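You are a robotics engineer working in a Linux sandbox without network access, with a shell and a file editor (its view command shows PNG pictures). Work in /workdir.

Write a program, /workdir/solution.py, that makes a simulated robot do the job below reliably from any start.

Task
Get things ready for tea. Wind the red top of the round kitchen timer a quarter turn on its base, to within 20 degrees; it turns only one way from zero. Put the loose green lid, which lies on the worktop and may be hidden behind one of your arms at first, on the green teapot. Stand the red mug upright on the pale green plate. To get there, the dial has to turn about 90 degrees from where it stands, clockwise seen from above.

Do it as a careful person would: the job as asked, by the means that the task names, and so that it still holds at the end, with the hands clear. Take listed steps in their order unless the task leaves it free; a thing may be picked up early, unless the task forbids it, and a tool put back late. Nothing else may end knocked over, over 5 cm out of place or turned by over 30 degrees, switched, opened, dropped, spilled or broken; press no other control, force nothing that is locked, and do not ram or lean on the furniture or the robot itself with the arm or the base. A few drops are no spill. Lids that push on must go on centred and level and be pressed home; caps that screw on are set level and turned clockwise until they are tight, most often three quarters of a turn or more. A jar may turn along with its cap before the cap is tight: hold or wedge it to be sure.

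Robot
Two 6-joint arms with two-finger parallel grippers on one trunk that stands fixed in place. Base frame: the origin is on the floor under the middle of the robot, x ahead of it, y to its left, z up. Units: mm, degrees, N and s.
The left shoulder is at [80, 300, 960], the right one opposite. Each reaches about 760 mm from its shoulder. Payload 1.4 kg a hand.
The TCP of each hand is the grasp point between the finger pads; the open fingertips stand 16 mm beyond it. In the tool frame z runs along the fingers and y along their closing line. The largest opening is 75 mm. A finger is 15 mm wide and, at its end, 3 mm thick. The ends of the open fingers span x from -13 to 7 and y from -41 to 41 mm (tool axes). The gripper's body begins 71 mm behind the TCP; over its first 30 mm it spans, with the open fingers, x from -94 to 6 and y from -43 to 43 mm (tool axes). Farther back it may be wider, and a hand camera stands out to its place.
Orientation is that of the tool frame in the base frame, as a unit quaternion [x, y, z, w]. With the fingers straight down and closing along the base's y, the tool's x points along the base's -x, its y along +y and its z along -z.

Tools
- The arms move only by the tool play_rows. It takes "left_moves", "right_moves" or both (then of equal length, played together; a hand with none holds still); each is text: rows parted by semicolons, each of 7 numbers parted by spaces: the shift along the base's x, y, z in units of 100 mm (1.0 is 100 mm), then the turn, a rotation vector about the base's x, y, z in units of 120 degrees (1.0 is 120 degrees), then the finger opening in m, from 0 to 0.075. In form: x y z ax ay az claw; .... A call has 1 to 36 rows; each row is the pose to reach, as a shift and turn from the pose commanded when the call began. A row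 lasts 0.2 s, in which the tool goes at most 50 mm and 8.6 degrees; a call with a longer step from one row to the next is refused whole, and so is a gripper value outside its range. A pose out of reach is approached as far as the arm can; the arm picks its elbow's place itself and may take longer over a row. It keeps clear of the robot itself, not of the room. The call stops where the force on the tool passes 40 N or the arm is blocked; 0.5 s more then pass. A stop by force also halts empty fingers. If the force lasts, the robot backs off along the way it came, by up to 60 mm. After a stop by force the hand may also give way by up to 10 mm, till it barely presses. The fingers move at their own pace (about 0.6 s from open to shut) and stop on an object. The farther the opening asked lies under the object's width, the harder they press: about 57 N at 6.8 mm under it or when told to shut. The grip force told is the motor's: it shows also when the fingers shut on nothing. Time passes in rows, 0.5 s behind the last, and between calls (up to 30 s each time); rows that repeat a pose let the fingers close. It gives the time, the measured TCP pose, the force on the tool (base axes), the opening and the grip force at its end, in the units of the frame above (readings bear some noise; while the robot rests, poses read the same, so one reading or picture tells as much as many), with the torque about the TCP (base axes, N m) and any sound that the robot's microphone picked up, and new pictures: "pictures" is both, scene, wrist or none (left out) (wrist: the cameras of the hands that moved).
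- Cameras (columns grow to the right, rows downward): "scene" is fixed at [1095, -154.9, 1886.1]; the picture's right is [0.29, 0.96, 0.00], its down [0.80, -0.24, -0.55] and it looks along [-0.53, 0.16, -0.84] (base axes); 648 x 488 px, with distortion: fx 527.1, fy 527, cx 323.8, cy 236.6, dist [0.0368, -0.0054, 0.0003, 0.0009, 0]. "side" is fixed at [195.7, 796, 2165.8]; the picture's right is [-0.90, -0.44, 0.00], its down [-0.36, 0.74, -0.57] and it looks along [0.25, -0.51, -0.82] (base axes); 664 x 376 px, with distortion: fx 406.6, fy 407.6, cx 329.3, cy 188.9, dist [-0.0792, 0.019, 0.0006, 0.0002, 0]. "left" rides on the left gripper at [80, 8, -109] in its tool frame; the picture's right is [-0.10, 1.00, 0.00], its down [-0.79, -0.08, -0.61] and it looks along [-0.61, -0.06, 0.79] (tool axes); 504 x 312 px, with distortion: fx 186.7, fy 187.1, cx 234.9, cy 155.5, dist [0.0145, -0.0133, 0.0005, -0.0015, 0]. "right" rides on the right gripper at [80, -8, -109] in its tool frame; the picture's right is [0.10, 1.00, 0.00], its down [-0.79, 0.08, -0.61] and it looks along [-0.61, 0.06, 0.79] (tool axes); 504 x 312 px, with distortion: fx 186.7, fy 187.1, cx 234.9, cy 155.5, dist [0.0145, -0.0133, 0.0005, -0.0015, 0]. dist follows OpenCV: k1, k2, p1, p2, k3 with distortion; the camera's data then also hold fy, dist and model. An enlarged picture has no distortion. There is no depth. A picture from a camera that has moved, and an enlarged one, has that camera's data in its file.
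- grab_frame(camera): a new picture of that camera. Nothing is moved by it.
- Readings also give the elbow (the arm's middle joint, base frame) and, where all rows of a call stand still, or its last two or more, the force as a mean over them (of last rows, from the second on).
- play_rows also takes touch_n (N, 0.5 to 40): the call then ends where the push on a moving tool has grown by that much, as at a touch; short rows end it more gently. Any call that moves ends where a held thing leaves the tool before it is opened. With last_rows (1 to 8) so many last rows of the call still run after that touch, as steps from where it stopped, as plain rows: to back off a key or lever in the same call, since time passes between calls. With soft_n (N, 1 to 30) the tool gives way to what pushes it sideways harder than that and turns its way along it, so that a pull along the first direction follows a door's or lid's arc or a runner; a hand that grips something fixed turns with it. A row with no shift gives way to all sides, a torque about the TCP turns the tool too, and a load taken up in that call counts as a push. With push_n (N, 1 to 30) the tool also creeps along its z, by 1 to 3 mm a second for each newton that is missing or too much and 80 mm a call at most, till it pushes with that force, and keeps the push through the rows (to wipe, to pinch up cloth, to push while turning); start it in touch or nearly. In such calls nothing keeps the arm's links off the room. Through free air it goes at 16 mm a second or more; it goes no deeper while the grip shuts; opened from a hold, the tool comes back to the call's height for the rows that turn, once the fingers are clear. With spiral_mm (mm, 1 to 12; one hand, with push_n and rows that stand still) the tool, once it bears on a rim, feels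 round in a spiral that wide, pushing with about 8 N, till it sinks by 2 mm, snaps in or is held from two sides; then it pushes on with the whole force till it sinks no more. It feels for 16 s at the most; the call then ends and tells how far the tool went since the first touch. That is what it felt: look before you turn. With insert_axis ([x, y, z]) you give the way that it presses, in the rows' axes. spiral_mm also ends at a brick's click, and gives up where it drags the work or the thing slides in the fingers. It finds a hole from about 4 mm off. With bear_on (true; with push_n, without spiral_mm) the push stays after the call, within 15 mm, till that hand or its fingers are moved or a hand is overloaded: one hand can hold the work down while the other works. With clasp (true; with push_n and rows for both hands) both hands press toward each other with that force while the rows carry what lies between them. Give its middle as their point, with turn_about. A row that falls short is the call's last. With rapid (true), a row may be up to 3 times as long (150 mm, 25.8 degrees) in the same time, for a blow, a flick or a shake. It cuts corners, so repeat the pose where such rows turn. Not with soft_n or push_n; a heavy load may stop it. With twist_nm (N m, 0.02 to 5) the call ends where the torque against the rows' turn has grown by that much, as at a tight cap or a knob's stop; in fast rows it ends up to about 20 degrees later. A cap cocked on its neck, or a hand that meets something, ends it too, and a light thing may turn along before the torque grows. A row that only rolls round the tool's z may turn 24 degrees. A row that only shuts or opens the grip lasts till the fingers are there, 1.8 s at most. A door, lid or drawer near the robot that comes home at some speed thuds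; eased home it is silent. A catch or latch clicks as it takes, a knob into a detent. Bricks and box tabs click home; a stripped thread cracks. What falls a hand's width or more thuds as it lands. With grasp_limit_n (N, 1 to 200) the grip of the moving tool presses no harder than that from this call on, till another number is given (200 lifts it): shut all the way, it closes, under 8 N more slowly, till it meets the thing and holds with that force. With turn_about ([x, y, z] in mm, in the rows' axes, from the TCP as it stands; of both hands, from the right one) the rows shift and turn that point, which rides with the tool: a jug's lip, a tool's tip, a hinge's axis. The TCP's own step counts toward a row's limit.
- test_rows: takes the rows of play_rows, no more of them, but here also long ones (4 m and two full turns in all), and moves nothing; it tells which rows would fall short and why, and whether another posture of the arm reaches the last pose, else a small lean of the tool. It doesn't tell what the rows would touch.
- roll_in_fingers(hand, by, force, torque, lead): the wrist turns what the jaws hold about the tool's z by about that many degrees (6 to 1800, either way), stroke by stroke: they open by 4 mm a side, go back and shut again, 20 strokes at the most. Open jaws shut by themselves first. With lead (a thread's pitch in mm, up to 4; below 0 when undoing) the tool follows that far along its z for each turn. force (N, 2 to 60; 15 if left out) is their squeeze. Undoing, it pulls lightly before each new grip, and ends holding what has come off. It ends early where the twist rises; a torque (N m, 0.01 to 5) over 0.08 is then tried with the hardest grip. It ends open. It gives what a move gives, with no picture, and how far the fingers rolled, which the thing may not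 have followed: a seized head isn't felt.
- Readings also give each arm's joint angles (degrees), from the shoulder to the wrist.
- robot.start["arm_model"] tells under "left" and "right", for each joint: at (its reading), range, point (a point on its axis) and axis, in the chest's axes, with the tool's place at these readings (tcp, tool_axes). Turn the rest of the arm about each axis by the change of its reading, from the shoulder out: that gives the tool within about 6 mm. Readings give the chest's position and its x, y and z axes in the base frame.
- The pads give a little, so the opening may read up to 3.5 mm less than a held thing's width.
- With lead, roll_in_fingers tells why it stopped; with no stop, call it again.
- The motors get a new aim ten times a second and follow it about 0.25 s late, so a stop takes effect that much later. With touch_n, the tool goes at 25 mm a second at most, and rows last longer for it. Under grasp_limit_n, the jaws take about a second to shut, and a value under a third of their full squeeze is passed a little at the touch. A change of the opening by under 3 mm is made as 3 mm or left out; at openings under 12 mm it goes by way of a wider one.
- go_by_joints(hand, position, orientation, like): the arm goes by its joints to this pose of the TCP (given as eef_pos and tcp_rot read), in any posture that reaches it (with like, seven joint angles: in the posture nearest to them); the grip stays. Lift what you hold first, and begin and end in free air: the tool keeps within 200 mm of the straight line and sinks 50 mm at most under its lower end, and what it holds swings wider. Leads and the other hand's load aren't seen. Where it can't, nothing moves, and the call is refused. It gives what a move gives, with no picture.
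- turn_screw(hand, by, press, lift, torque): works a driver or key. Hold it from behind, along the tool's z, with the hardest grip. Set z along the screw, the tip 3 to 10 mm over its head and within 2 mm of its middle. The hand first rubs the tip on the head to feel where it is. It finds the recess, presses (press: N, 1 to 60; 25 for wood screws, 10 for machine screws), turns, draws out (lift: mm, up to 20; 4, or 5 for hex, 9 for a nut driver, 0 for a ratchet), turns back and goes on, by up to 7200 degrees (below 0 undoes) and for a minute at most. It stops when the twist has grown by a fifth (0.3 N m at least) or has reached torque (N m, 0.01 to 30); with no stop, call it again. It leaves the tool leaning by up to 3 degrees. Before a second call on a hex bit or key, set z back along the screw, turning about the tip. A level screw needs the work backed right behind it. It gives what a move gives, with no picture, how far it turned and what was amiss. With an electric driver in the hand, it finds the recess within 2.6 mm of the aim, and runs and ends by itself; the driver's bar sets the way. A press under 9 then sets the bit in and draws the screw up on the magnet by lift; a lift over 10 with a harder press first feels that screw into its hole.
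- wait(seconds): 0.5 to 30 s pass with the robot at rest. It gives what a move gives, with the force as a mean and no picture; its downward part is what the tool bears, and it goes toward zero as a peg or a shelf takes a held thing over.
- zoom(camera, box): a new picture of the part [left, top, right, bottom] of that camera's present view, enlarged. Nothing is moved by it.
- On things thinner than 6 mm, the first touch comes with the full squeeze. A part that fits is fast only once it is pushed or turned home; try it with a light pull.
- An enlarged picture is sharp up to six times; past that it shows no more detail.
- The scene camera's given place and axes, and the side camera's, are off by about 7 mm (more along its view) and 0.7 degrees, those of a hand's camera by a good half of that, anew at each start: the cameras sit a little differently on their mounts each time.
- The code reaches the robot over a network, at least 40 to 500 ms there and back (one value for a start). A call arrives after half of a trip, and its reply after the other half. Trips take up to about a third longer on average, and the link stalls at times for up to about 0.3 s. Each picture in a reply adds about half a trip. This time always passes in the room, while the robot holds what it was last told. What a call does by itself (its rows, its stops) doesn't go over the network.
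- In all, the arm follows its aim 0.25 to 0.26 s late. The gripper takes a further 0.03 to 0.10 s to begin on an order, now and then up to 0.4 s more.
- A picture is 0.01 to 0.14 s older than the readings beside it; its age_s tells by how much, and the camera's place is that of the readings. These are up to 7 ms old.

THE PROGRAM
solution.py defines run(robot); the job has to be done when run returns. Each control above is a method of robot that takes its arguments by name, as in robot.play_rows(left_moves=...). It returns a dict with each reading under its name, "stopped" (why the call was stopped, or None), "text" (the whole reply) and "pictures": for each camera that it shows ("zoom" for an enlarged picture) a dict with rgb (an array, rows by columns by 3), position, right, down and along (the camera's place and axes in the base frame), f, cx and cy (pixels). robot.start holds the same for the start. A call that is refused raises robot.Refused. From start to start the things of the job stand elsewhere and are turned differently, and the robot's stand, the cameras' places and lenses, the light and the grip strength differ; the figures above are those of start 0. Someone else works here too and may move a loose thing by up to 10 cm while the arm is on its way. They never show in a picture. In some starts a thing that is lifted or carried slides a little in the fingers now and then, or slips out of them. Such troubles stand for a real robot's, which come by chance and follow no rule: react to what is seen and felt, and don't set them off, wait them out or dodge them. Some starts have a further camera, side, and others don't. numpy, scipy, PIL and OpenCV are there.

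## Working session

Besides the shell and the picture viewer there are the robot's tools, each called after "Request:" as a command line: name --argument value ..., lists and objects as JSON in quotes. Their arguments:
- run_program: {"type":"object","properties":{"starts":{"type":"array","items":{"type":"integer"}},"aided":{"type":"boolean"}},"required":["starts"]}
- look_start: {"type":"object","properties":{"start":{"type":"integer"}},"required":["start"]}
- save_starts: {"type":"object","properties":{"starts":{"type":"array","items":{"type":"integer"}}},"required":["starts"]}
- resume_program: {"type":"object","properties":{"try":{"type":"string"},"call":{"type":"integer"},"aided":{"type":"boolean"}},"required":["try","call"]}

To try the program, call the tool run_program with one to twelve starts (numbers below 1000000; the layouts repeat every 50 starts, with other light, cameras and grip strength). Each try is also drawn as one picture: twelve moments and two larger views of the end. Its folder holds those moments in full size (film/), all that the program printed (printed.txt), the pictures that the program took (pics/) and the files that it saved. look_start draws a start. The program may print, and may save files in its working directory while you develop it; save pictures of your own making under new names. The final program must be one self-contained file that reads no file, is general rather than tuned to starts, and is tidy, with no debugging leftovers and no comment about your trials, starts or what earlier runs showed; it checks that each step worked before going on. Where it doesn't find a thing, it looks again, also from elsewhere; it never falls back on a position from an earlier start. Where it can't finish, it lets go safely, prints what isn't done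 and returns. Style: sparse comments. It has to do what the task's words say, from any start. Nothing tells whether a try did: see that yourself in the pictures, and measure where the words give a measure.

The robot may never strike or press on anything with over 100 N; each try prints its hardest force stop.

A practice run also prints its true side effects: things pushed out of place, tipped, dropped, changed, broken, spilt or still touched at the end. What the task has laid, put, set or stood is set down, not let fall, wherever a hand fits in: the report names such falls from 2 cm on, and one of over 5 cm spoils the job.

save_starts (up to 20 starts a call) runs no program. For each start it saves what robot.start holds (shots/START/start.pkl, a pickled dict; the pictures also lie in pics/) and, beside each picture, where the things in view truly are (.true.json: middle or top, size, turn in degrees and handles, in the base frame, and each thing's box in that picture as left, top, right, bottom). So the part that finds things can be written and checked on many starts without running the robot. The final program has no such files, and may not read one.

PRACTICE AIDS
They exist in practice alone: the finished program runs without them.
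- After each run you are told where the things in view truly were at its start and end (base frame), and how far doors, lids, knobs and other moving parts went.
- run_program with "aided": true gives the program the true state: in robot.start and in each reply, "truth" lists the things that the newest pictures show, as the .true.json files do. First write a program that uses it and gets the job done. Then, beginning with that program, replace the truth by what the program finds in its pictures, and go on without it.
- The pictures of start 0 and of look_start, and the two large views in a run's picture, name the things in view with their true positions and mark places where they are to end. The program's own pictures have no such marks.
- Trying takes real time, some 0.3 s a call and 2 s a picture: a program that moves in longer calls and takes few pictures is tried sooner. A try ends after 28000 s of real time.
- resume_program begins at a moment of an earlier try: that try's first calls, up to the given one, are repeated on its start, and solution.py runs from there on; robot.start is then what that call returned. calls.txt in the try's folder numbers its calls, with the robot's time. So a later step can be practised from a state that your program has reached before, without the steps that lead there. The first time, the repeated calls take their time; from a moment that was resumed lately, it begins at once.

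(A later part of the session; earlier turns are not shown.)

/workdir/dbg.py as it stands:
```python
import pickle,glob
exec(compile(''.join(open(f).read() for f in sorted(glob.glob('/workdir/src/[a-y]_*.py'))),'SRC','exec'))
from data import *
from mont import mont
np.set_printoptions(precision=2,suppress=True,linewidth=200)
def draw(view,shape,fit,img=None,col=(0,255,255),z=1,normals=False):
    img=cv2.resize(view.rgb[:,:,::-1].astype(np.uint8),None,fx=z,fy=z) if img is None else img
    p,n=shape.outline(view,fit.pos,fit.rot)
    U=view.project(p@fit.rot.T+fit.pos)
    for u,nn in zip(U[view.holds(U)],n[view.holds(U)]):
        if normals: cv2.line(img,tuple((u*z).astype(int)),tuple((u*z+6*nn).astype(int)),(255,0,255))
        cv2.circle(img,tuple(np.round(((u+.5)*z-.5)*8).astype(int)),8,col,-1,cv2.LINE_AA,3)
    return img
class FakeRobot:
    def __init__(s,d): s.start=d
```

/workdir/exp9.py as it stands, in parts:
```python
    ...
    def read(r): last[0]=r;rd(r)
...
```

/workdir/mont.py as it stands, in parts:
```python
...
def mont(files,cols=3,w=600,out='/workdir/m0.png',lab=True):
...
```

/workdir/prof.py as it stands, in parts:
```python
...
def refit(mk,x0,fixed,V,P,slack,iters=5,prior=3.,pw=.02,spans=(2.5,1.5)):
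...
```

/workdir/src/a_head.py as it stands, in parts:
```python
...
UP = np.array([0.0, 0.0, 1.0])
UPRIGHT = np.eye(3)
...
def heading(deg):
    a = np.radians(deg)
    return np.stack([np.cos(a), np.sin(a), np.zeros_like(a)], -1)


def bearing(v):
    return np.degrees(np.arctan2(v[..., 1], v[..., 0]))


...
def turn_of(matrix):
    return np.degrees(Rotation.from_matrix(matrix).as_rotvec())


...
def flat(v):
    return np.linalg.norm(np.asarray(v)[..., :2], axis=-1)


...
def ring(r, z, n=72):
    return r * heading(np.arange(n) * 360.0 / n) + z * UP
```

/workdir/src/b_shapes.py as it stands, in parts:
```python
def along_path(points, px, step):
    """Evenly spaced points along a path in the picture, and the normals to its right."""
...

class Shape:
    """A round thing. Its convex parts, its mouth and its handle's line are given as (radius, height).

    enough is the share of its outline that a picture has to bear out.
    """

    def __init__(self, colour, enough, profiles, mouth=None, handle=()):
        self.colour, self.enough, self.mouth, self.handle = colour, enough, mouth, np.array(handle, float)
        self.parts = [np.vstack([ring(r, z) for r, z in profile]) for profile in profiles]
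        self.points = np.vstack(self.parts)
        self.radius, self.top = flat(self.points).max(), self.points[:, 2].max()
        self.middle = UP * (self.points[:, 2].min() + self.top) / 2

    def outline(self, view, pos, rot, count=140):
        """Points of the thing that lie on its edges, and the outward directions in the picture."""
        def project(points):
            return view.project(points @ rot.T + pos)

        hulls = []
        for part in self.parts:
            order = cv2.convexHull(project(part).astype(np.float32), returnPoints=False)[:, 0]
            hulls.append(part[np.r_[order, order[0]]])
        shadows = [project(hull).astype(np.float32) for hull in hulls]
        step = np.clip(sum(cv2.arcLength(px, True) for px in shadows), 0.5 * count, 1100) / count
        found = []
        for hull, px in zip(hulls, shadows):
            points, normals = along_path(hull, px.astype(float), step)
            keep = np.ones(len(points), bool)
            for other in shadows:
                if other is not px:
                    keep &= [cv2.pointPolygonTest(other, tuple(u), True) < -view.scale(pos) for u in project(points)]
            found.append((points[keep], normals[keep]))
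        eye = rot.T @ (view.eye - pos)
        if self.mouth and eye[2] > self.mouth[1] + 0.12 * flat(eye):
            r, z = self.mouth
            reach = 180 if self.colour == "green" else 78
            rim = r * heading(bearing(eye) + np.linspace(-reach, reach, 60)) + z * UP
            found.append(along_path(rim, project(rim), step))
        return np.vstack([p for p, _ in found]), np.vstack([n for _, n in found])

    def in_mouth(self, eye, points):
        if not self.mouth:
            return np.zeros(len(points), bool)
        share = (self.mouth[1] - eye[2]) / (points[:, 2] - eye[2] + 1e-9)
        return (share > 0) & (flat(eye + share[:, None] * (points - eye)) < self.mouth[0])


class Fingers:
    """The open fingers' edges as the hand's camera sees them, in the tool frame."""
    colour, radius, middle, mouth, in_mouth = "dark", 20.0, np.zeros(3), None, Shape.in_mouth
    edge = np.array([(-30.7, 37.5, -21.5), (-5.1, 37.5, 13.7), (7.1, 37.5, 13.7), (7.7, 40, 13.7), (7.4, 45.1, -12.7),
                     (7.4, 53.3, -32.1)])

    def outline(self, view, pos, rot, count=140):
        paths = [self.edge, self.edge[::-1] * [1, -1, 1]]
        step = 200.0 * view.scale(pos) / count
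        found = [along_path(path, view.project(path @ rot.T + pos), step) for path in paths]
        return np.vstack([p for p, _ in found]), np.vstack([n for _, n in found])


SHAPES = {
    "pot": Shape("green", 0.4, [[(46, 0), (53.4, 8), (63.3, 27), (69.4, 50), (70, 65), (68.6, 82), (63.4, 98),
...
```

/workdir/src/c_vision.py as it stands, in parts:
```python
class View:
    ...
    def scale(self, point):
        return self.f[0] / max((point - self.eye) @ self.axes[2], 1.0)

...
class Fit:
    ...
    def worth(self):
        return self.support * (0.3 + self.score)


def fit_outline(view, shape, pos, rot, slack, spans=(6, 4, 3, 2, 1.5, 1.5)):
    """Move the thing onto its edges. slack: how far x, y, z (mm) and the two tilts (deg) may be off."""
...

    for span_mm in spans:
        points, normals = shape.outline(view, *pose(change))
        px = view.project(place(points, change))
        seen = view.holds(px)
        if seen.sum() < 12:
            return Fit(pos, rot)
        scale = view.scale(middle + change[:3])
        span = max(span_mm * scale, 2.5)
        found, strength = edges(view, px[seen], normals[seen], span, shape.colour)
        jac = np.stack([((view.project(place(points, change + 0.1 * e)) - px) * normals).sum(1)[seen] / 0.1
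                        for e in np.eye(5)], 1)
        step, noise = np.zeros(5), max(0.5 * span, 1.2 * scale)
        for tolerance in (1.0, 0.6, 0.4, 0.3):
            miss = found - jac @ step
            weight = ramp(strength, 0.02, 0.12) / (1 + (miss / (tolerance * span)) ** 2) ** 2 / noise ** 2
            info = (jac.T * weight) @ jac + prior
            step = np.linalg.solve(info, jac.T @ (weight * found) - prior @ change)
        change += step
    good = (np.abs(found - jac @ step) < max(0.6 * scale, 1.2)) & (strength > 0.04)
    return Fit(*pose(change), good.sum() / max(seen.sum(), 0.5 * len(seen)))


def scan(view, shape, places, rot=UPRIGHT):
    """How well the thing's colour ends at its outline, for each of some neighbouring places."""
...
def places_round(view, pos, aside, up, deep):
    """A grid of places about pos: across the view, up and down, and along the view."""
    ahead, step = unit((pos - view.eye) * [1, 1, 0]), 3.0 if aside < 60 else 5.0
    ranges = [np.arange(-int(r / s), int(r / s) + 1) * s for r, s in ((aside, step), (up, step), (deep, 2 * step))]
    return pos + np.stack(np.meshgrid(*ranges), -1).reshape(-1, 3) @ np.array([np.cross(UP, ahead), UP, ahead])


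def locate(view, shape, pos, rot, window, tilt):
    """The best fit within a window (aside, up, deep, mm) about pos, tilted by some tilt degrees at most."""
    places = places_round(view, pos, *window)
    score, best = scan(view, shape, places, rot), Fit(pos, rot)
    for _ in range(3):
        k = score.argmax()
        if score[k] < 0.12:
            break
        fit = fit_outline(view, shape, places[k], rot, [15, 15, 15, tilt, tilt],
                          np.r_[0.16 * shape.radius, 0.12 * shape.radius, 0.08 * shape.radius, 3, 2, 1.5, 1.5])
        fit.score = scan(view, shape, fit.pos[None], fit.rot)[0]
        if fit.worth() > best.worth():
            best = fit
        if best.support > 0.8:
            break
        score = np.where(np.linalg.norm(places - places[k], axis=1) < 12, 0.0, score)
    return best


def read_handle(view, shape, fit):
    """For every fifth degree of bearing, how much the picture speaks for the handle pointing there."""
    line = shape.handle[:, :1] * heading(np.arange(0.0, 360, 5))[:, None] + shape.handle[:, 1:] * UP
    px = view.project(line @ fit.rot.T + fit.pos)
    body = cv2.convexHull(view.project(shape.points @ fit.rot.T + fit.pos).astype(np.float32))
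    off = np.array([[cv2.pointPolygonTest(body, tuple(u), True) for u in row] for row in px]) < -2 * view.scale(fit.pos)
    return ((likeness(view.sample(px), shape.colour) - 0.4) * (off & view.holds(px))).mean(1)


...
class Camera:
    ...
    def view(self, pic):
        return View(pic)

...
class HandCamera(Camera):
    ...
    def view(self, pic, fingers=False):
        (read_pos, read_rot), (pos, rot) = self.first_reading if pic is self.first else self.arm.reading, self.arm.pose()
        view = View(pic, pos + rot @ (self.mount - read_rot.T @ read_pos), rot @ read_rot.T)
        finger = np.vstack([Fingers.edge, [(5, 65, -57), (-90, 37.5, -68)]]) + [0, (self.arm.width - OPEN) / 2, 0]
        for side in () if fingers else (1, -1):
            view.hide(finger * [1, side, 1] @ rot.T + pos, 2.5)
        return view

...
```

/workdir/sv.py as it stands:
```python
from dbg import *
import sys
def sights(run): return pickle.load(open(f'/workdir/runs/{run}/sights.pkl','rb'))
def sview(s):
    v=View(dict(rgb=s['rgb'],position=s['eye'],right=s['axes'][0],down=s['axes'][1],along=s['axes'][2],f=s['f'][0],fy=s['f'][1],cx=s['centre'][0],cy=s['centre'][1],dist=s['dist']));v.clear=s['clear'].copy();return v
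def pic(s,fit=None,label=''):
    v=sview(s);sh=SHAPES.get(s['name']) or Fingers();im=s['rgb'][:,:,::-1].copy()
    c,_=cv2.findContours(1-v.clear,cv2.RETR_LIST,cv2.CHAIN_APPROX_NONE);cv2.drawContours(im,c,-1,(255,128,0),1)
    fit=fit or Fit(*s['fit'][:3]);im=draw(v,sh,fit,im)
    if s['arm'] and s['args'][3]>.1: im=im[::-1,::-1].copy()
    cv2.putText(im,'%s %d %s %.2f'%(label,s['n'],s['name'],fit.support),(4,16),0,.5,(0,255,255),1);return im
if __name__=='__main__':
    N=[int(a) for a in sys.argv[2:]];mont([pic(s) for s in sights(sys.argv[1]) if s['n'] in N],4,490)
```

View /workdir/m0.png

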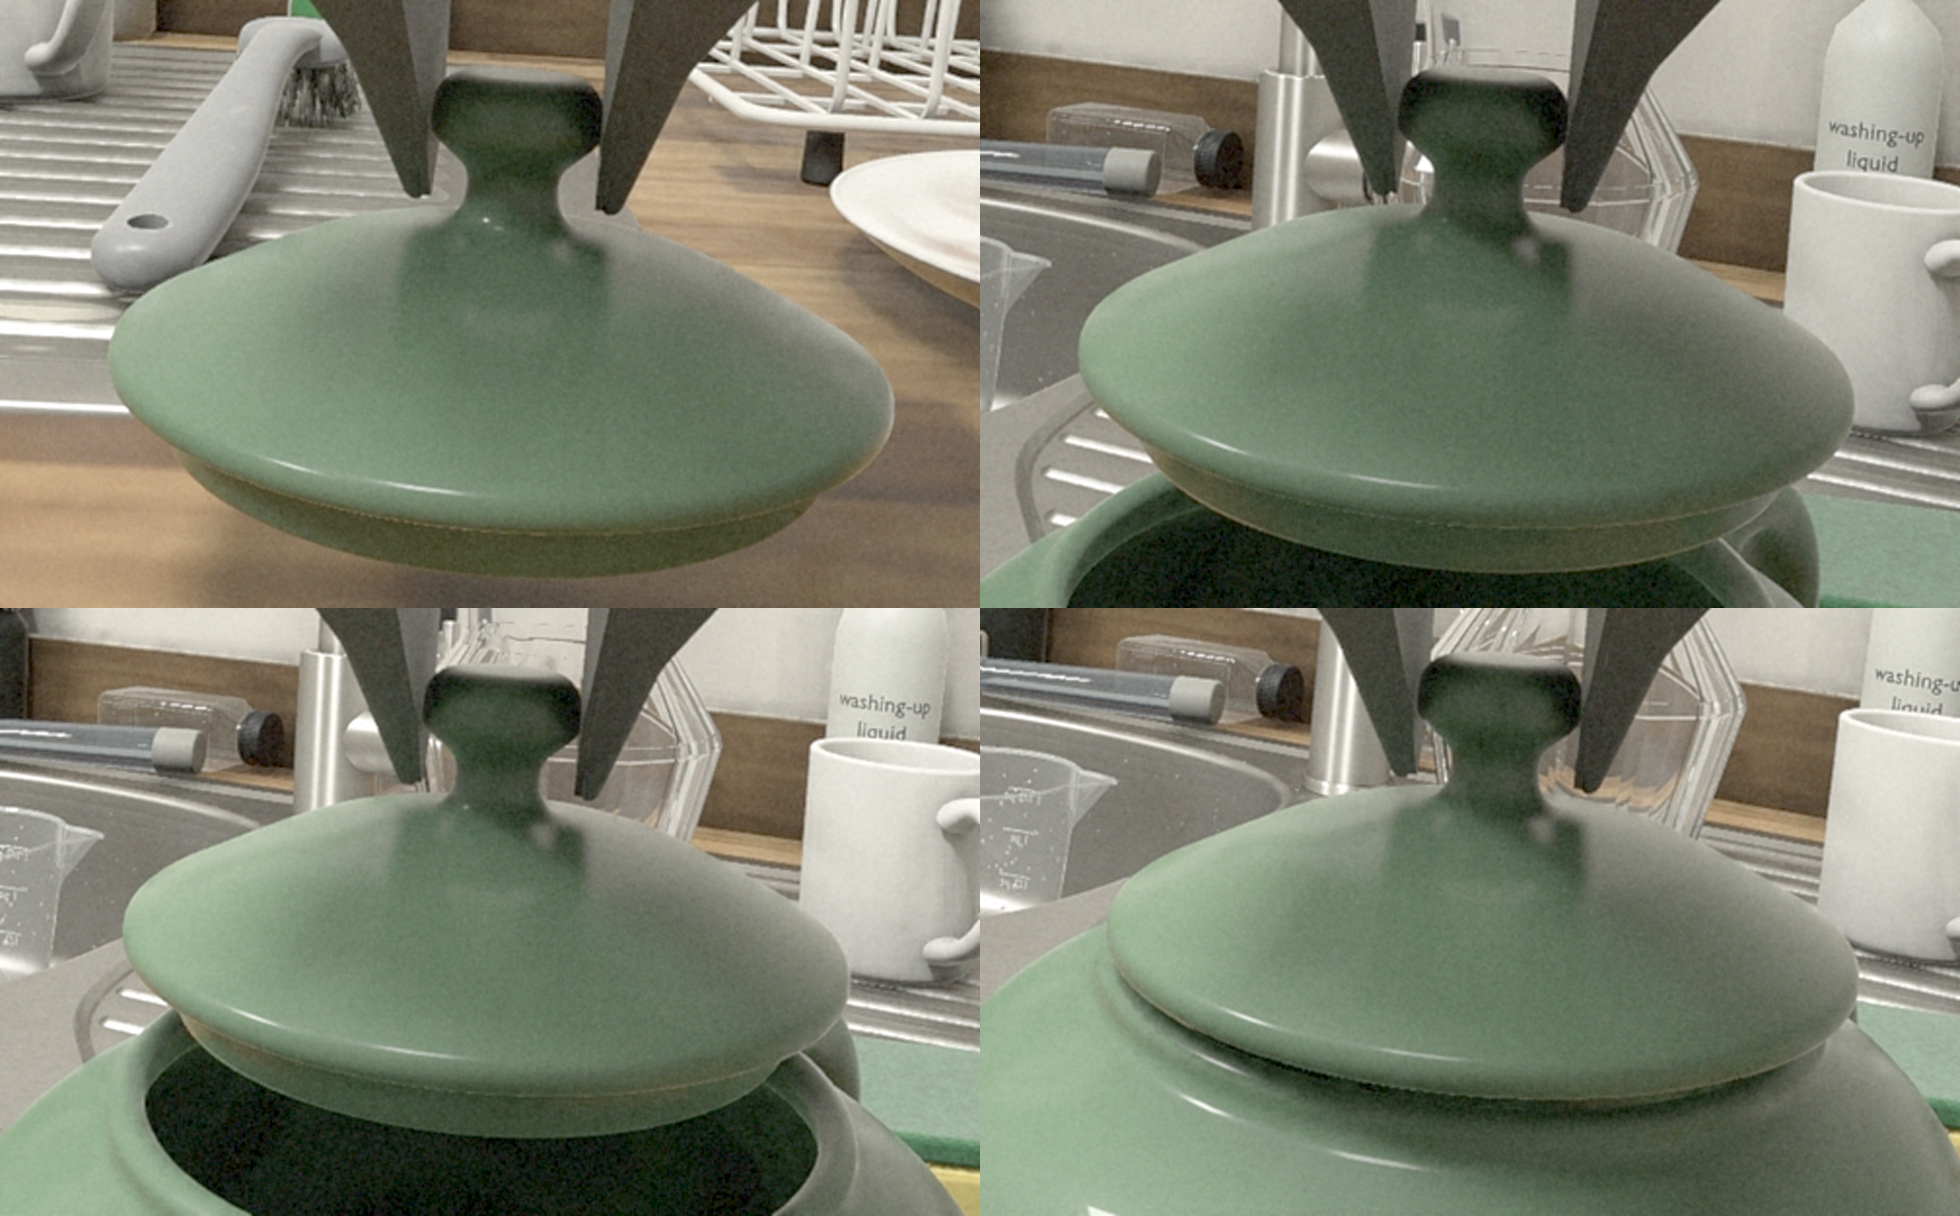

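```bash
cd /workdir && cat prof.py; cat t5.py; cat data.py
```

```text
from dbg import *
import sys
from scipy.spatial import cKDTree
def refit(mk,x0,fixed,V,P,slack,iters=5,prior=3.,pw=.02,spans=(2.5,1.5)):
    x=x0.copy()
    def dist(v,s,pose,pts,nn):
        p,nr=s.outline(v,*pose,count=500);u=v.project(p@pose[1].T+pose[0])
        i=cKDTree(np.c_[u,15*nr]).query(np.c_[pts,15*nn])[1];return ((pts-u[i])*nr[i]).sum(1)/v.scale(pose[0])
    P0=list(P)
    for it in range(iters):
        s=mk(x);Hs=np.diag(np.where(np.isin(np.arange(len(x)),fixed),1e5,prior));g=Hs@(x0-x);sup=[]
        for i,v in enumerate(V):
            f=fit_outline(v,s,*P[i],slack,[3,2,1.5,1.5]);P[i]=(f.pos,f.rot);sup.append(f.support)
            p,nr=s.outline(v,*P[i],count=250);u=v.project(p@f.rot.T+f.pos);ok=v.holds(u)
            u,nr=u[ok],nr[ok]
            o,st=edges(v,u,nr,(spans[0] if it<2 else spans[1])*v.scale(f.pos),s.colour);pts=u+nr*o[:,None]
            r0=dist(v,s,P[i],pts,nr);w=ramp(st,.02,.12)/(1+(r0/(1.5 if it<2 else .6))**2)**2
            Jx=np.stack([(dist(v,mk(x+.3*e),P[i],pts,nr)-r0)/.3 for e in np.eye(len(x))],1).clip(-2,2)
            Jp=np.stack([(dist(v,s,(f.pos+.3*e[:3],turn([.3*e[3],.3*e[4],0])@f.rot),pts,nr)-r0)/.3 for e in np.eye(5)],1).clip(-3,3)
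            A=(Jp.T*w)@Jp+np.diag([pw]*3+[pw if slack[3]>1 else 1e5]*2);B=(Jp.T*w)@Jx;S=np.linalg.solve(A,np.c_[B,Jp.T@(w*r0)])
            Hs+=(Jx.T*w)@Jx-B.T@S[:,:-1];g-=Jx.T@(w*r0)-B.T@S[:,-1]
        x+=np.linalg.solve(Hs,g);print(it,np.mean(sup).round(2),end=' ')
    return x,P
if __name__=='__main__':
    k=sys.argv[1];fits=[f for f in pickle.load(open(f'fits_{k}.pkl','rb')) if f[3]>float(sys.argv[2])];P=[(f[1],f[2]) for f in fits]
    if k=='fingers':
        def mk(x): s=Fingers();s.edge=x.reshape(-1,3);return s
        x,P=refit(mk,Fingers.edge.ravel().copy(),eval(sys.argv[3]),[View(f[0]['pic']) for f in fits],P,[20,20,20,.01,.01],8,.3)
        D=np.array([(p-toolpose(f[0])[0])@r for f,(p,r) in zip(fits,P)]);print(x.reshape(-1,3).round(1).tolist(),D,D.mean(0))
    else:
        sh=SHAPES[k];sizes=[len(p) for p in sh.profiles];n=2*sum(sizes)
        def mk(x): return Shape(sh.colour,[p.tolist() for p in np.split(x[:n].reshape(-1,2),np.cumsum(sizes)[:-1])],tuple(x[n:]) if sh.mouth else None)
        x,P=refit(mk,np.r_[np.vstack(sh.profiles).ravel(),sh.mouth or []].astype(float),eval(sys.argv[3]),[wview(f[0]) for f in fits],P,[20,20,20,5,5],6,1.5)
        s=mk(x);print([[tuple(np.round(v,1).tolist()) for v in p] for p in s.profiles],np.round(x[n:],1))
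from dbg import *
import time
def mk(T):
    th={}
    for k,(p,y) in places(T).items():
        th[k]=Thing(p);th[k].handle[int(round(y/5))%72]=1
    return th
if __name__=='__main__':
  for s in range(40):
    d,T=load(s);arms=[Arm(FakeRobot(d),h) for h in ('left','right')];th=mk(T)
    out=[];t=time.time()
    try: p=plan_stroke(arms,th,97);out.append(p[0].side[0]+' '+' '.join('%4.0f'%v for v in p[1:]))
    except (Trouble,KeyError) as e: out.append(str(e))
    for n in ('lid','mug'):
        try:
            a,pitch,yaw,side=plan_take(arms,th,n);o=grip_offset(n,yaw,pitch,side);R=hand_rot(yaw,pitch);g=(-o@R,R[2]);y2,tip=plan_put(a,th,n,g)
            P,R2=put_pose(seat_of(n,th),y2,tip,g)
            q=plan_vantage(a,th,n,th[n].pos+o+CARGO[n].above*UP,R,hand_points(44),[0,8,16]);v=a.forward(q)[0][0]-th[n].pos-o
            out.append(a.side[0]+' %3.0f %4.0f %2d put %4.0f %d (m %.0f c %.0f) v %3.0f %3.0f'%(pitch,yaw,side,y2,tip,a.reach(P,R2)[1][0],clearance(P,R2,hand_points(44,False),obstacles(th,n))[0],flat(v),v[2]))
        except (Trouble,KeyError) as e: out.append(str(e))
    print(s,' | '.join(out),'%.1f'%(time.time()-t), np.round(d['left_eef_pos']),np.round(d['right_eef_pos']))
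import pickle,json,numpy as np
def uv(yaw): return np.array([np.cos(np.radians(yaw)),np.sin(np.radians(yaw)),0])
def places(T):
    o={}
    for k,n,off in [('timer','kitchen timer',0),('lid','teapot lid',0),('pot','teapot',3),('mug','mug',-19),('plate','side plate',0)]:
        if n in T:
            t=T[n];c=np.array(t['centre'])+off*uv(t['yaw']);c[2]=t['foot_top_z'][0];o[k]=(c,t['yaw'])
    return o
def load(s):
    d=pickle.load(open(f'/workdir/shots/{s}/start.pkl','rb'));T={}
    for c in d['pictures']:
        for t in json.load(open(f'/workdir/shots/{s}/pics/000_{c}.true.json'))['things']: T[t['name']]=t
    return d,T
```

```bash
cd /workdir && cp -r src old/src2 && python - <<'EOF'
p='src/b_shapes.py';s=open(p).read()
i=s.index('class Shape:');j=s.index('    def in_mouth')
s=s[:i]+'''class Shape:
    """A round thing. Its convex parts, its mouth and its handle's line are given as (radius, height).

    enough is the share of its outline that a picture has to bear out, to within blur mm.
    """

    def __init__(self, colour, enough, profiles, mouth=None, handle=(), blur=0.6):
        self.colour, self.enough, self.mouth, self.handle, self.blur = colour, enough, mouth, np.array(handle, float), blur
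        self.parts = [np.vstack([ring(r, z) for r, z in profile]) for profile in profiles]
        self.points = np.vstack(self.parts or [ring(*mouth)])
        self.radius, self.middle = flat(self.points).max(), UP * (self.points[:, 2].min() + self.points[:, 2].max()) / 2

    def outline(self, view, pos, rot, count=140):
        """Points of the thing that lie on its edges, and the outward directions in the picture."""
        def project(points):
            return view.project(points @ rot.T + pos)

        paths = []
        for part in self.parts:
            order = cv2.convexHull(project(part).astype(np.float32), returnPoints=False)[:, 0]
            paths.append(part[np.r_[order, order[0]]])
        shadows = [project(hull).astype(np.float32) for hull in paths]
        eye = rot.T @ (view.eye - pos)
        if not paths or self.mouth and eye[2] > self.mouth[1] + 0.12 * flat(eye):
            r, z = self.mouth
            reach = 180 if self.colour == "green" and eye[2] > z + flat(eye) else 80
            paths.append(r * heading(bearing(eye) + np.linspace(-reach, reach, 60)) + z * UP)
        length = sum(np.linalg.norm(np.diff(project(path), axis=0), axis=1).sum() for path in paths)
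        found = []
        for k, path in enumerate(paths):
            points, normals = along_path(path, project(path), np.clip(length, 0.5 * count, 1100) / count)
            keep = np.ones(len(points), bool)
            for other in shadows[:k] + shadows[k + 1:] if k < len(shadows) else ():
                keep &= [cv2.pointPolygonTest(other, tuple(u), True) < -view.scale(pos) for u in project(points)]
            found.append((points[keep], normals[keep]))
        return np.vstack([p for p, _ in found]), np.vstack([n for _, n in found])

'''+s[j:]
s=s.replace('''    colour, radius, middle, mouth, in_mouth = "dark", 20.0, np.zeros(3), None, Shape.in_mouth''','''    colour, radius, blur, middle, mouth, in_mouth = "dark", 20.0, 0.6, np.zeros(3), None, Shape.in_mouth''')
i=s.index('SHAPES = {')
s=s[:i]+'''LID_TOP = [[(43, 9.5), (43, 10.5), (41.3, 11.4), (33.7, 15.5), (22.3, 20.4), (8, 22.7)], [(5.1, 22), (4.8, 31)],
           [(5.2, 30.3), (8.8, 33.4), (9.6, 36.2), (8.2, 40), (5.1, 40)]]
SHAPES = {
    "pot": Shape("green", 0.45, [[(46, 0), (53.4, 8), (63.3, 27), (69.4, 50), (70, 65), (68.6, 82), (63.4, 98),
                                  (56.3, 108), (44, 115)], [(43, 115), (43, 118), (41, 119)]], (40, 117.2),
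                 [(76, 94), (90, 96), (108, 88), (118, 68), (110, 50), (92, 34), (76, 25),
                  (-80, 45), (-95, 55), (-102, 65), (-107, 75), (-112, 85), (-117, 95), (-124, 108)], blur=1.5),
    "mug": Shape("red", 0.5, [[(33.1, 0), (37.5, 3.3), (39.1, 93.4), (36.9, 95)]], (37.7, 95.2),
                 [(46, 77), (55, 80), (66, 72), (71, 64), (72, 56), (71, 47), (68, 38), (56, 22), (46, 16)]),
    "plate": Shape("pale", 0.5, [[(99, 20), (100, 19)]], blur=1.5),
    "lid": Shape("green", 0.55, LID_TOP),
    "timer": Shape("red", 0.7, [[(30.85, 50.4), (30.6, 52), (27.9, 57.6), (23.5, 59.5), (19.5, 61.5)]]),
}
POT_MOUTH = Shape("green", 0.6, [], (40, 117.2))
LIFTED_LID = Shape("green", 0.55, LID_TOP + [[(36, 0), (37, 9)]])
'''
open(p,'w').write(s)
p='src/c_vision.py';s=open(p).read()
s=s.replace("span = max(span_mm * scale, 2.5)","span = max(span_mm * scale, 2.5 * shape.blur * scale, 2.5)")
s=s.replace("max(0.6 * scale, 1.2))","max(shape.blur * scale, 1.2))")
i=s.index('def locate(');j=s.index('def read_handle')
s=s[:i]+'''def locate(view, shape, pos, rot, window, tilt):
    """The best fit within a window (aside, up, deep, mm) about pos, tilted by some tilt degrees at most.

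    A fit close to the expected pose is preferred.
    """
    best = fit_outline(view, shape, pos, rot, [4, 4, 4, tilt / 2, tilt / 2], (3.5, 2.5, 2, 1.5, 1.5))
    best.score = scan(view, shape, best.pos[None], best.rot)[0]
    if best.support > 0.85:
        return best
    places = places_round(view, pos, *window)
    score, to_beat = scan(view, shape, places, rot), 1.2 * best.worth()
    for _ in range(3):
        k = score.argmax()
        if score[k] < 0.12 or best.support > 0.85:
            break
        fit = fit_outline(view, shape, places[k], rot, [15, 15, 15, tilt, tilt],
                          np.r_[0.16 * shape.radius, 0.12 * shape.radius, 0.08 * shape.radius, 3, 2, 1.5, 1.5])
        fit.score = scan(view, shape, fit.pos[None], fit.rot)[0]
        if fit.worth() > to_beat:
            best, to_beat = fit, fit.worth()
        score = np.where(np.linalg.norm(places - places[k], axis=1) < 12, 0.0, score)
    return best


'''+s[j:]
open(p,'w').write(s)
s=open('prof.py').read()
s=s[:s.index("if __name__")]+'''def profs(sh): return [p[::72][:,[0,2]] for p in sh.parts]
def fitshape(sh,fixed,V,P,slack,**k):
    pr=profs(sh);sizes=[len(p) for p in pr];n=2*sum(sizes)
    def mk(x): return Shape(sh.colour,sh.enough,[p.tolist() for p in np.split(x[:n].reshape(-1,2),np.cumsum(sizes)[:-1])] if n else [],tuple(x[n:]) if sh.mouth else None,blur=sh.blur)
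    x,P=refit(mk,np.r_[np.vstack(pr).ravel() if n else [],sh.mouth or []].astype(float),fixed,V,P,slack,**k)
    s=mk(x);print([[tuple(np.round(v,1).tolist()) for v in p] for p in profs(s)],np.round(x[n:],1));return s,P
'''
open('prof.py','w').write(s)
EOF
cat > t19.py <<'EOF'
from sv import *
from prof import fitshape
A=[s for s in sights('013_start0') if s['args'][2][0]<60]
for s in A:
    if s['name']=='timer' and s['args'][3]>1:
        f=locate(sview(s),SHAPES['timer'],*s['args']);print(s['n'],(f.pos-s['args'][0]).round(1),turn_of(f.rot)[:2].round(1),'%.2f %.2f'%(f.support,f.score),'| old',(s['fit'][0]-s['args'][0]).round(1),round(s['fit'][2],2))
H=[s for s in A if s['name']=='lid' and s['held'] and s['n']<186]
s0=H[0];tp,tr=s0['arm'][1];g=((s0['fit'][0]-tp)@tr,tr.T@s0['fit'][1])
P=[(s['arm'][1][0]+s['arm'][1][1]@g[0],s['arm'][1][1]@g[1]) for s in H]
sh,P=fitshape(LIFTED_LID,[0,2,3,23,25,27],[sview(s) for s in H],P,[10,10,10,5,5],iters=6,prior=3.)
ims=[]
for s,p in zip(H,P):
    tp,tr=s['arm'][1];f=fit_outline(sview(s),sh,*p,[5,5,5,5,5],(2,1.5));print(s['n'],(f.pos+f.rot@sh.middle-tp)@tr,turn_of(f.rot)[:2],round(f.support,2),s['T']['teapot lid']['tilt'])
    ims.append(draw(sview(s),sh,f)[::-1,::-1])
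mont(ims,3,640)
EOF
python t19.py
```

```text
15 [-5.8  4.7 -8. ] [3.5 3.5] 0.99 1.00 | old [-5.8  4.7 -8. ] 0.99
17 [ 0.9  2.3 -0.6] [0.5 1.4] 0.90 0.80 | old [ 1.3  2.6 -0.7] 0.9
23 [0.6 0.2 2.3] [ 0.1 -0.1] 0.94 0.78 | old [25.5  2.2 -3.3] 0.81
27 [-28.3  -5.3   3. ] [0.  0.3] 1.00 1.00 | old [-28.3  -5.3   3. ] 1.0
30 [-2.3 -1.9  2.8] [-0.   0.4] 1.00 1.00 | old [-2.8 -2.   2.9] 1.0
32 [ 0.9  2.5 -0.3] [0.  0.3] 0.89 0.82 | old [ 1.1  2.6 -0.3] 0.87
37 [-0.2 -0.5 -0.7] [-0.  -0.2] 0.84 0.78 | old [32.4  6.1 -8.8] 0.76
41 [-37.3  -8.2   0.3] [-0.1  0.7] 1.00 1.00 | old [-37.3  -8.2   0.3] 1.0
44 [-1.2 -3.   0.2] [-0.   0.3] 0.98 1.00 | old [-1.4 -3.1  0.3] 0.99
46 [ 1.1  2.5 -0.5] [0.  0.1] 0.92 0.84 | old [ 1.3  2.7 -0.6] 0.92
51 [-0.4 -0.  -0. ] [-0.1 -0.2] 0.91 0.74 | old [25.6 21.  -8.7] 0.76
55 [-31.2 -21.5   0.9] [-0.1  0.4] 1.00 1.00 | old [-31.2 -21.5   0.9] 1.0
58 [-1.7 -1.5  0.4] [0.1 0.1] 0.99 1.00 | old [-2.  -1.6  0.5] 0.99
60 [ 1.4  2.1 -0.1] [-0.   0.1] 0.94 0.83 | old [ 1.7  2.2 -0.2] 0.94
67 [-0.7 -1.  -0.7] [ 0.  -0.4] 0.79 0.77 | old [ 2.   1.5 -1.8] 0.74
73 [-4.2 -4.3  0.3] [-0.8  0.4] 0.96 0.91 | old [-4.3 -4.3  0.3] 0.96
77 [ 1.  -2.5  2. ] [ 0.1 -0.1] 0.99 1.00 | old [ 0.9 -2.5  2. ] 0.99
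79 [14.6  5.6 -1.7] [-1.3  4.7] 0.69 0.86 | old [14.6  5.5 -1.6] 0.69
84 [-22.2  -2.8   0.6] [-0.  0.] 0.99 1.00 | old [-22.2  -2.8   0.6] 0.99
87 [-3.1 -0.2 -1.3] [ 0.3 -0.2] 1.00 1.00 | old [-3.5 -0.3 -1.2] 1.0
89 [2.1 0.5 0.5] [-0.1  0.3] 0.99 0.99 | old [2.3 0.6 0.5] 0.99
96 [-0.3  0.3 -0.6] [ 0.2 -0.6] 0.94 0.77 | old [22.9  8.9 -7.5] 0.78
100 [-26.7 -10.4   1.1] [-0.   0.2] 1.00 1.00 | old [-26.7 -10.4   1.1] 1.0
103 [-2.9 -0.6 -0.6] [ 0.2 -0.2] 1.00 1.00 | old [-3.3 -0.7 -0.5] 1.0
105 [2.5 1.1 0.5] [ 0. -0.] 1.00 0.94 | old [2.7 1.2 0.5] 1.0
110 [-0.4 -0.1 -0.3] [ 0.  -0.4] 0.92 0.74 | old [-0.3 -0.1 -0.3] 0.92
116 [ 3.  -3.1 -0.3] [-0.7  0.3] 0.86 0.86 | old [ 3.3 -3.4 -0.3] 0.86
0 0.71 1 0.76 2 0.81 3 0.81 4 0.81 5 0.81 [[(43.0, 8.3), (43.0, 10.5), (42.1, 12.2), (34.1, 16.5), (22.8, 21.5), (8.0, 22.7)], [(5.3, 22.0), (5.0, 31.0)], [(5.2, 30.4), (8.8, 33.4), (9.6, 36.2), (7.8, 40.0), (5.1, 40.0)], [(35.6, 0.0), (37.0, 9.0)]] []
135 [13.11 -0.06 16.37] [0.33 4.01] 0.85 1
144 [12.65  0.3  16.97] [-0.6   3.59] 0.76 0
146 [13.98 -0.03 16.91] [-0.71  2.96] 0.82 0
163 [12.97  0.25 16.74] [-0.6   1.13] 0.81 2
165 [13.14  0.37 16.78] [-0.72  0.89] 0.83 2
170 [13.27  0.26 16.46] [-0.04  1.81] 0.83 1
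174 [13.02  0.06 16.26] [-0.51  2.05] 0.83 0
178 [13.35  0.41 16.22] [-0.3   3.12] 0.78 1
```

View /workdir/m0.png

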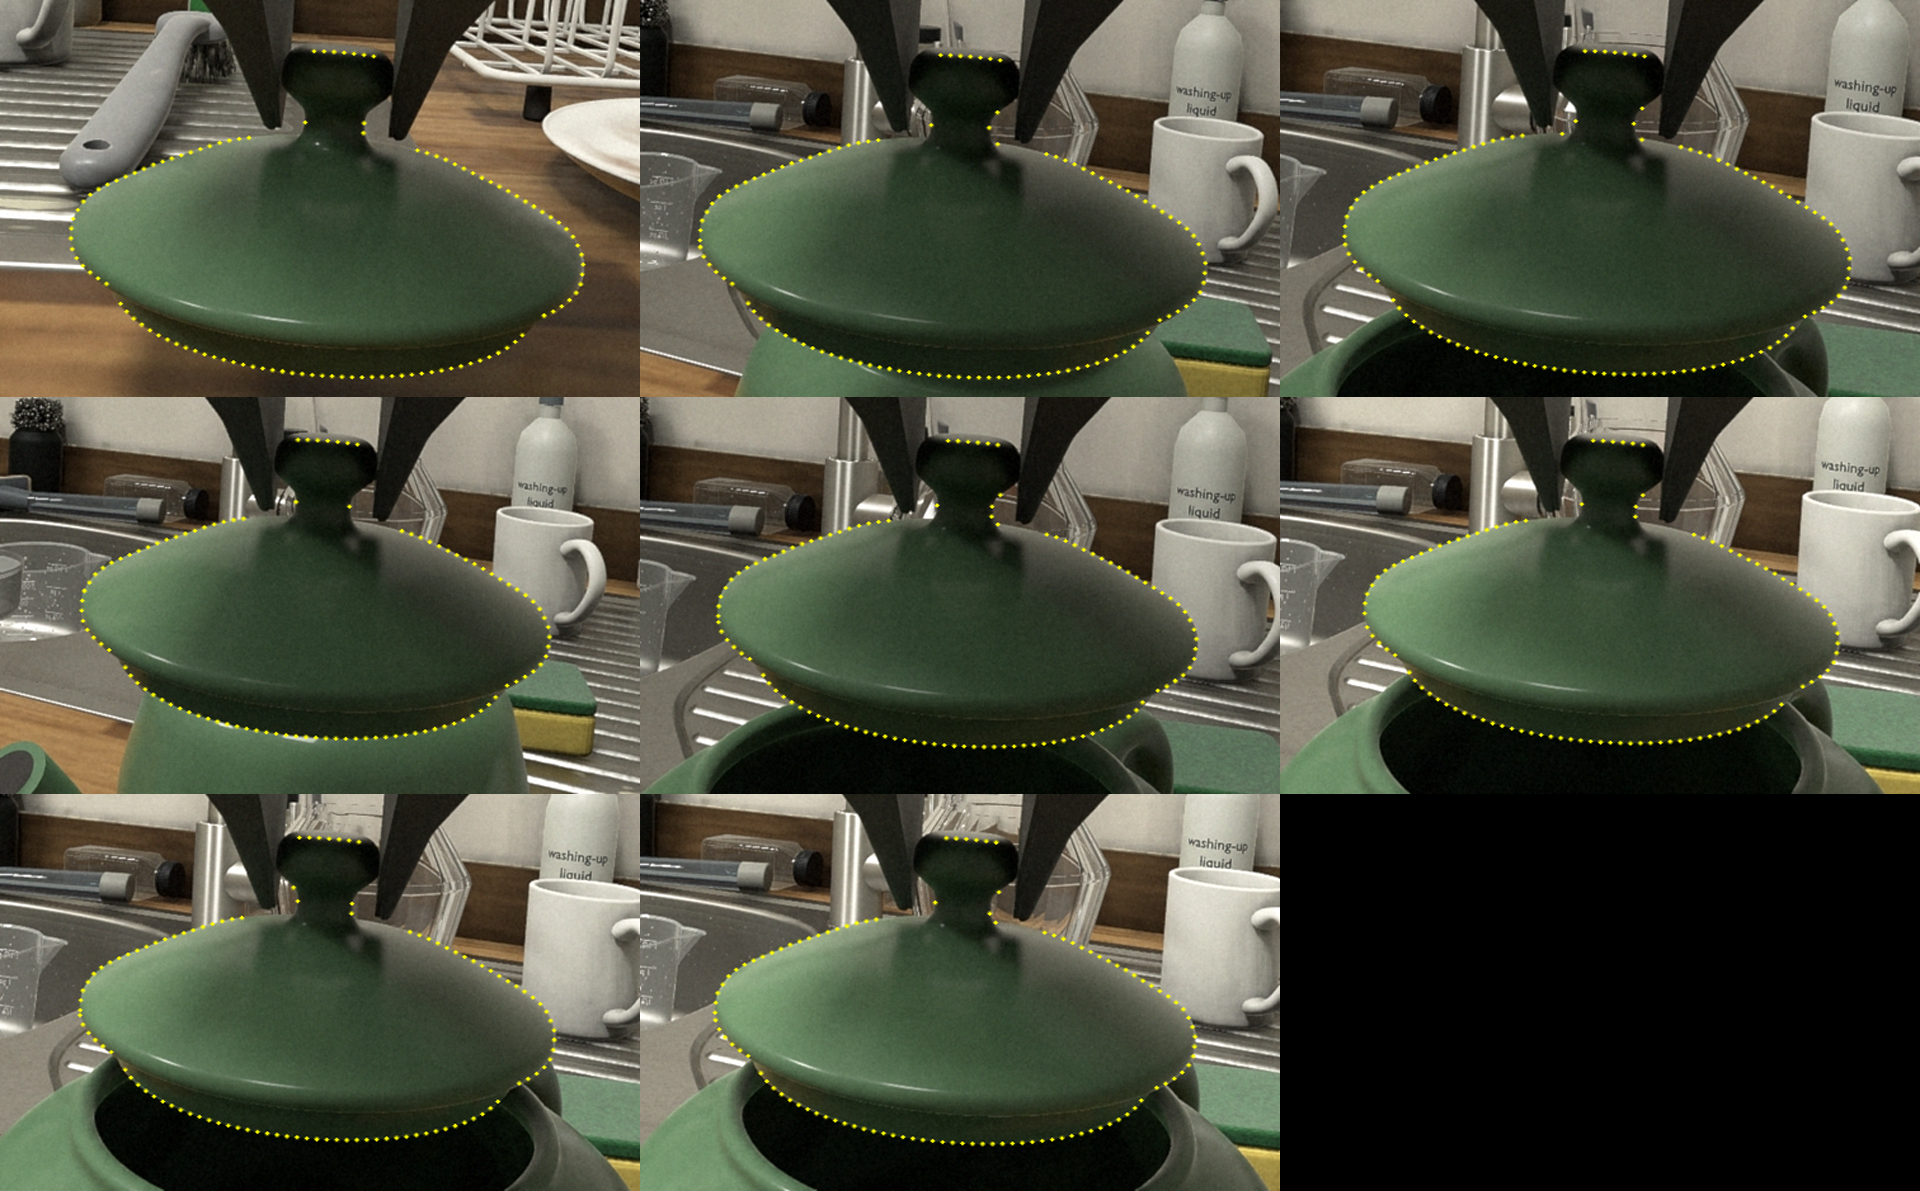

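```bash
cd /workdir && cat > t20.py <<'EOF'
from sv import *
from prof import fitshape
A=[s for s in sights('013_start0') if s['args'][2][0]<60]
H=[s for s in A if s['name']=='lid' and s['held'] and s['n']<186]
s0=H[0];tp,tr=s0['arm'][1];g=((s0['fit'][0]-tp)@tr,tr.T@s0['fit'][1])
P=[(s['arm'][1][0]+s['arm'][1][1]@g[0],s['arm'][1][1]@g[1]) for s in H]
sh,P=fitshape(LIFTED_LID,[0,2,3,23,25,27],[sview(s) for s in H],P,[10,10,10,.01,.01],iters=6,prior=3.)
G=[]
for s,p in zip(H,P):
    tp,tr=s['arm'][1];f=fit_outline(sview(s),sh,*p,[5,5,5,5,5],(2,1.5));print(s['n'],(f.pos-tp)@tr,turn_of(f.rot)[:2],round(f.support,2),s['T']['teapot lid']['tilt']);G.append((f.pos-tp)@tr)
G=np.mean(G,0);ims=[]
for s in A:
    if s['name']!='pot' or not s['arm']: continue
    v=sview(s);f=locate(v,SHAPES['pot'],*s['args']);m=f.pos+f.rot@POT_MOUTH.middle-POT_MOUTH.middle
    g=fit_outline(v,POT_MOUTH,m,UPRIGHT,[6,6,6,1,1],(4,3,2,1.5,1.5));tp,tr=s['arm'][1];lid=tp+tr@G;T=s['T']
    true=np.array(T['teapot lid']['centre'])-20*UP-places(T)['pot'][0]
    e=lambda f:lid-(f.pos+f.rot@(109*UP))+109*UP-true
    print(s['n'],'body %.2f %.2f'%(f.support,f.score),e(f),turn_of(f.rot)[:2],'mouth %.2f'%g.support,e(g),turn_of(g.rot)[:2])
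    ims.append(draw(v,POT_MOUTH,g,draw(v,SHAPES['pot'],f),(255,0,255))[::-1,::-1])
mont(ims,4,490)
EOF
python t20.py
```

```text
0 0.64 1 0.72 2 0.73 3 0.73 4 0.72 5 0.73 [[(43.0, 8.3), (43.0, 10.5), (41.3, 11.1), (33.5, 15.3), (22.3, 20.2), (8.0, 22.7)], [(5.2, 22.0), (5.0, 31.0)], [(5.5, 30.0), (8.9, 33.3), (9.6, 36.2), (8.0, 40.0), (5.1, 40.0)], [(35.5, 0.0), (37.0, 9.0)]] []
135 [27.16 -0.17 29.09] [0.13 1.96] 0.77 1
144 [26.64  0.1  29.58] [-0.53  1.35] 0.7 0
146 [27.92 -0.18 29.68] [-0.57  0.85] 0.76 0
163 [27.07  0.02 29.02] [-0.66 -0.95] 0.7 2
165 [27.08  0.21 29.51] [-0.6  -1.18] 0.8 2
170 [27.15  0.13 29.25] [ 0.05 -0.39] 0.72 1
174 [27.07 -0.18 28.61] [-0.49 -0.14] 0.74 0
178 [27.43  0.32 28.86] [-0.14  1.11] 0.7 1
138 body 0.53 0.61 [-2.7   0.93  5.36] [1.57 0.61] mouth 0.00 [-2.79  1.16  5.36] [0. 0.]
142 body 0.36 0.62 [-3.79  0.08  4.12] [ 0.31 -0.09] mouth 0.00 [-3.78  0.12  4.12] [0. 0.]
147 body 0.71 0.81 [-2.05 -0.1   4.88] [-0.78  1.07] mouth 0.95 [-1.2   0.08  3.56] [-0.36  0.36]
152 body 0.41 0.59 [-2.76  0.7  -3.79] [ 0.06 -0.08] mouth 0.00 [-2.75  0.71 -3.79] [0. 0.]
155 body 0.63 0.85 [13.01  0.4  28.5 ] [ 0. -0.] mouth 1.00 [15.66  0.35 34.83] [ 0.25 -2.07]
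158 body 0.55 0.62 [-1.88  1.61  5.62] [1.46 0.21] mouth 0.00 [-1.91  1.82  5.62] [0. 0.]
162 body 0.48 0.58 [-3.48 -0.02  3.88] [ 0.02 -0.01] mouth 0.00 [-3.48 -0.02  3.88] [0. 0.]
166 body 0.71 0.81 [-2.88 -0.16  2.52] [-1.14  0.58] mouth 0.96 [-2.25 -0.18  1.64] [-0.61  0.22]
171 body 0.68 0.83 [-3.17  0.24  2.09] [-0.87  0.39] mouth 0.96 [-2.73  0.16  1.61] [-0.55  0.23]
175 body 0.63 0.88 [-6.23 -2.3   5.  ] [0.04 1.03] mouth 0.96 [-2.81 -0.25  2.04] [-0.65  0.38]
179 body 0.70 0.81 [-4.04 -1.31  2.66] [-0.66 -0.14] mouth 0.97 [-3.28 -1.26  2.36] [-0.55  0.2 ]
187 body 0.40 0.75 [-5.02 -3.35  4.41] [0.33 0.38] mouth 0.00 [-5.07 -3.3   4.41] [0. 0.]
191 body 0.31 0.74 [-1.77 -1.14  3.8 ] [0.67 0.34] mouth 0.00 [-1.82 -1.04  3.8 ] [0. 0.]
194 body 0.37 0.46 [ 5.64 -2.21 22.45] [0. 0.] mouth 0.31 [ 4.8   1.37 22.09] [-0.13  0.05]
195 body 0.19 0.33 [ -60.31 -581.19    7.82] [0. 0.] mouth 0.03 [ -61.44 -580.48    8.88] [-0.02 -0.02]
196 body 0.13 0.23 [-194.26   39.81    6.06] [0. 0.] mouth 0.04 [-194.04   39.59    5.99] [0. 0.]
```

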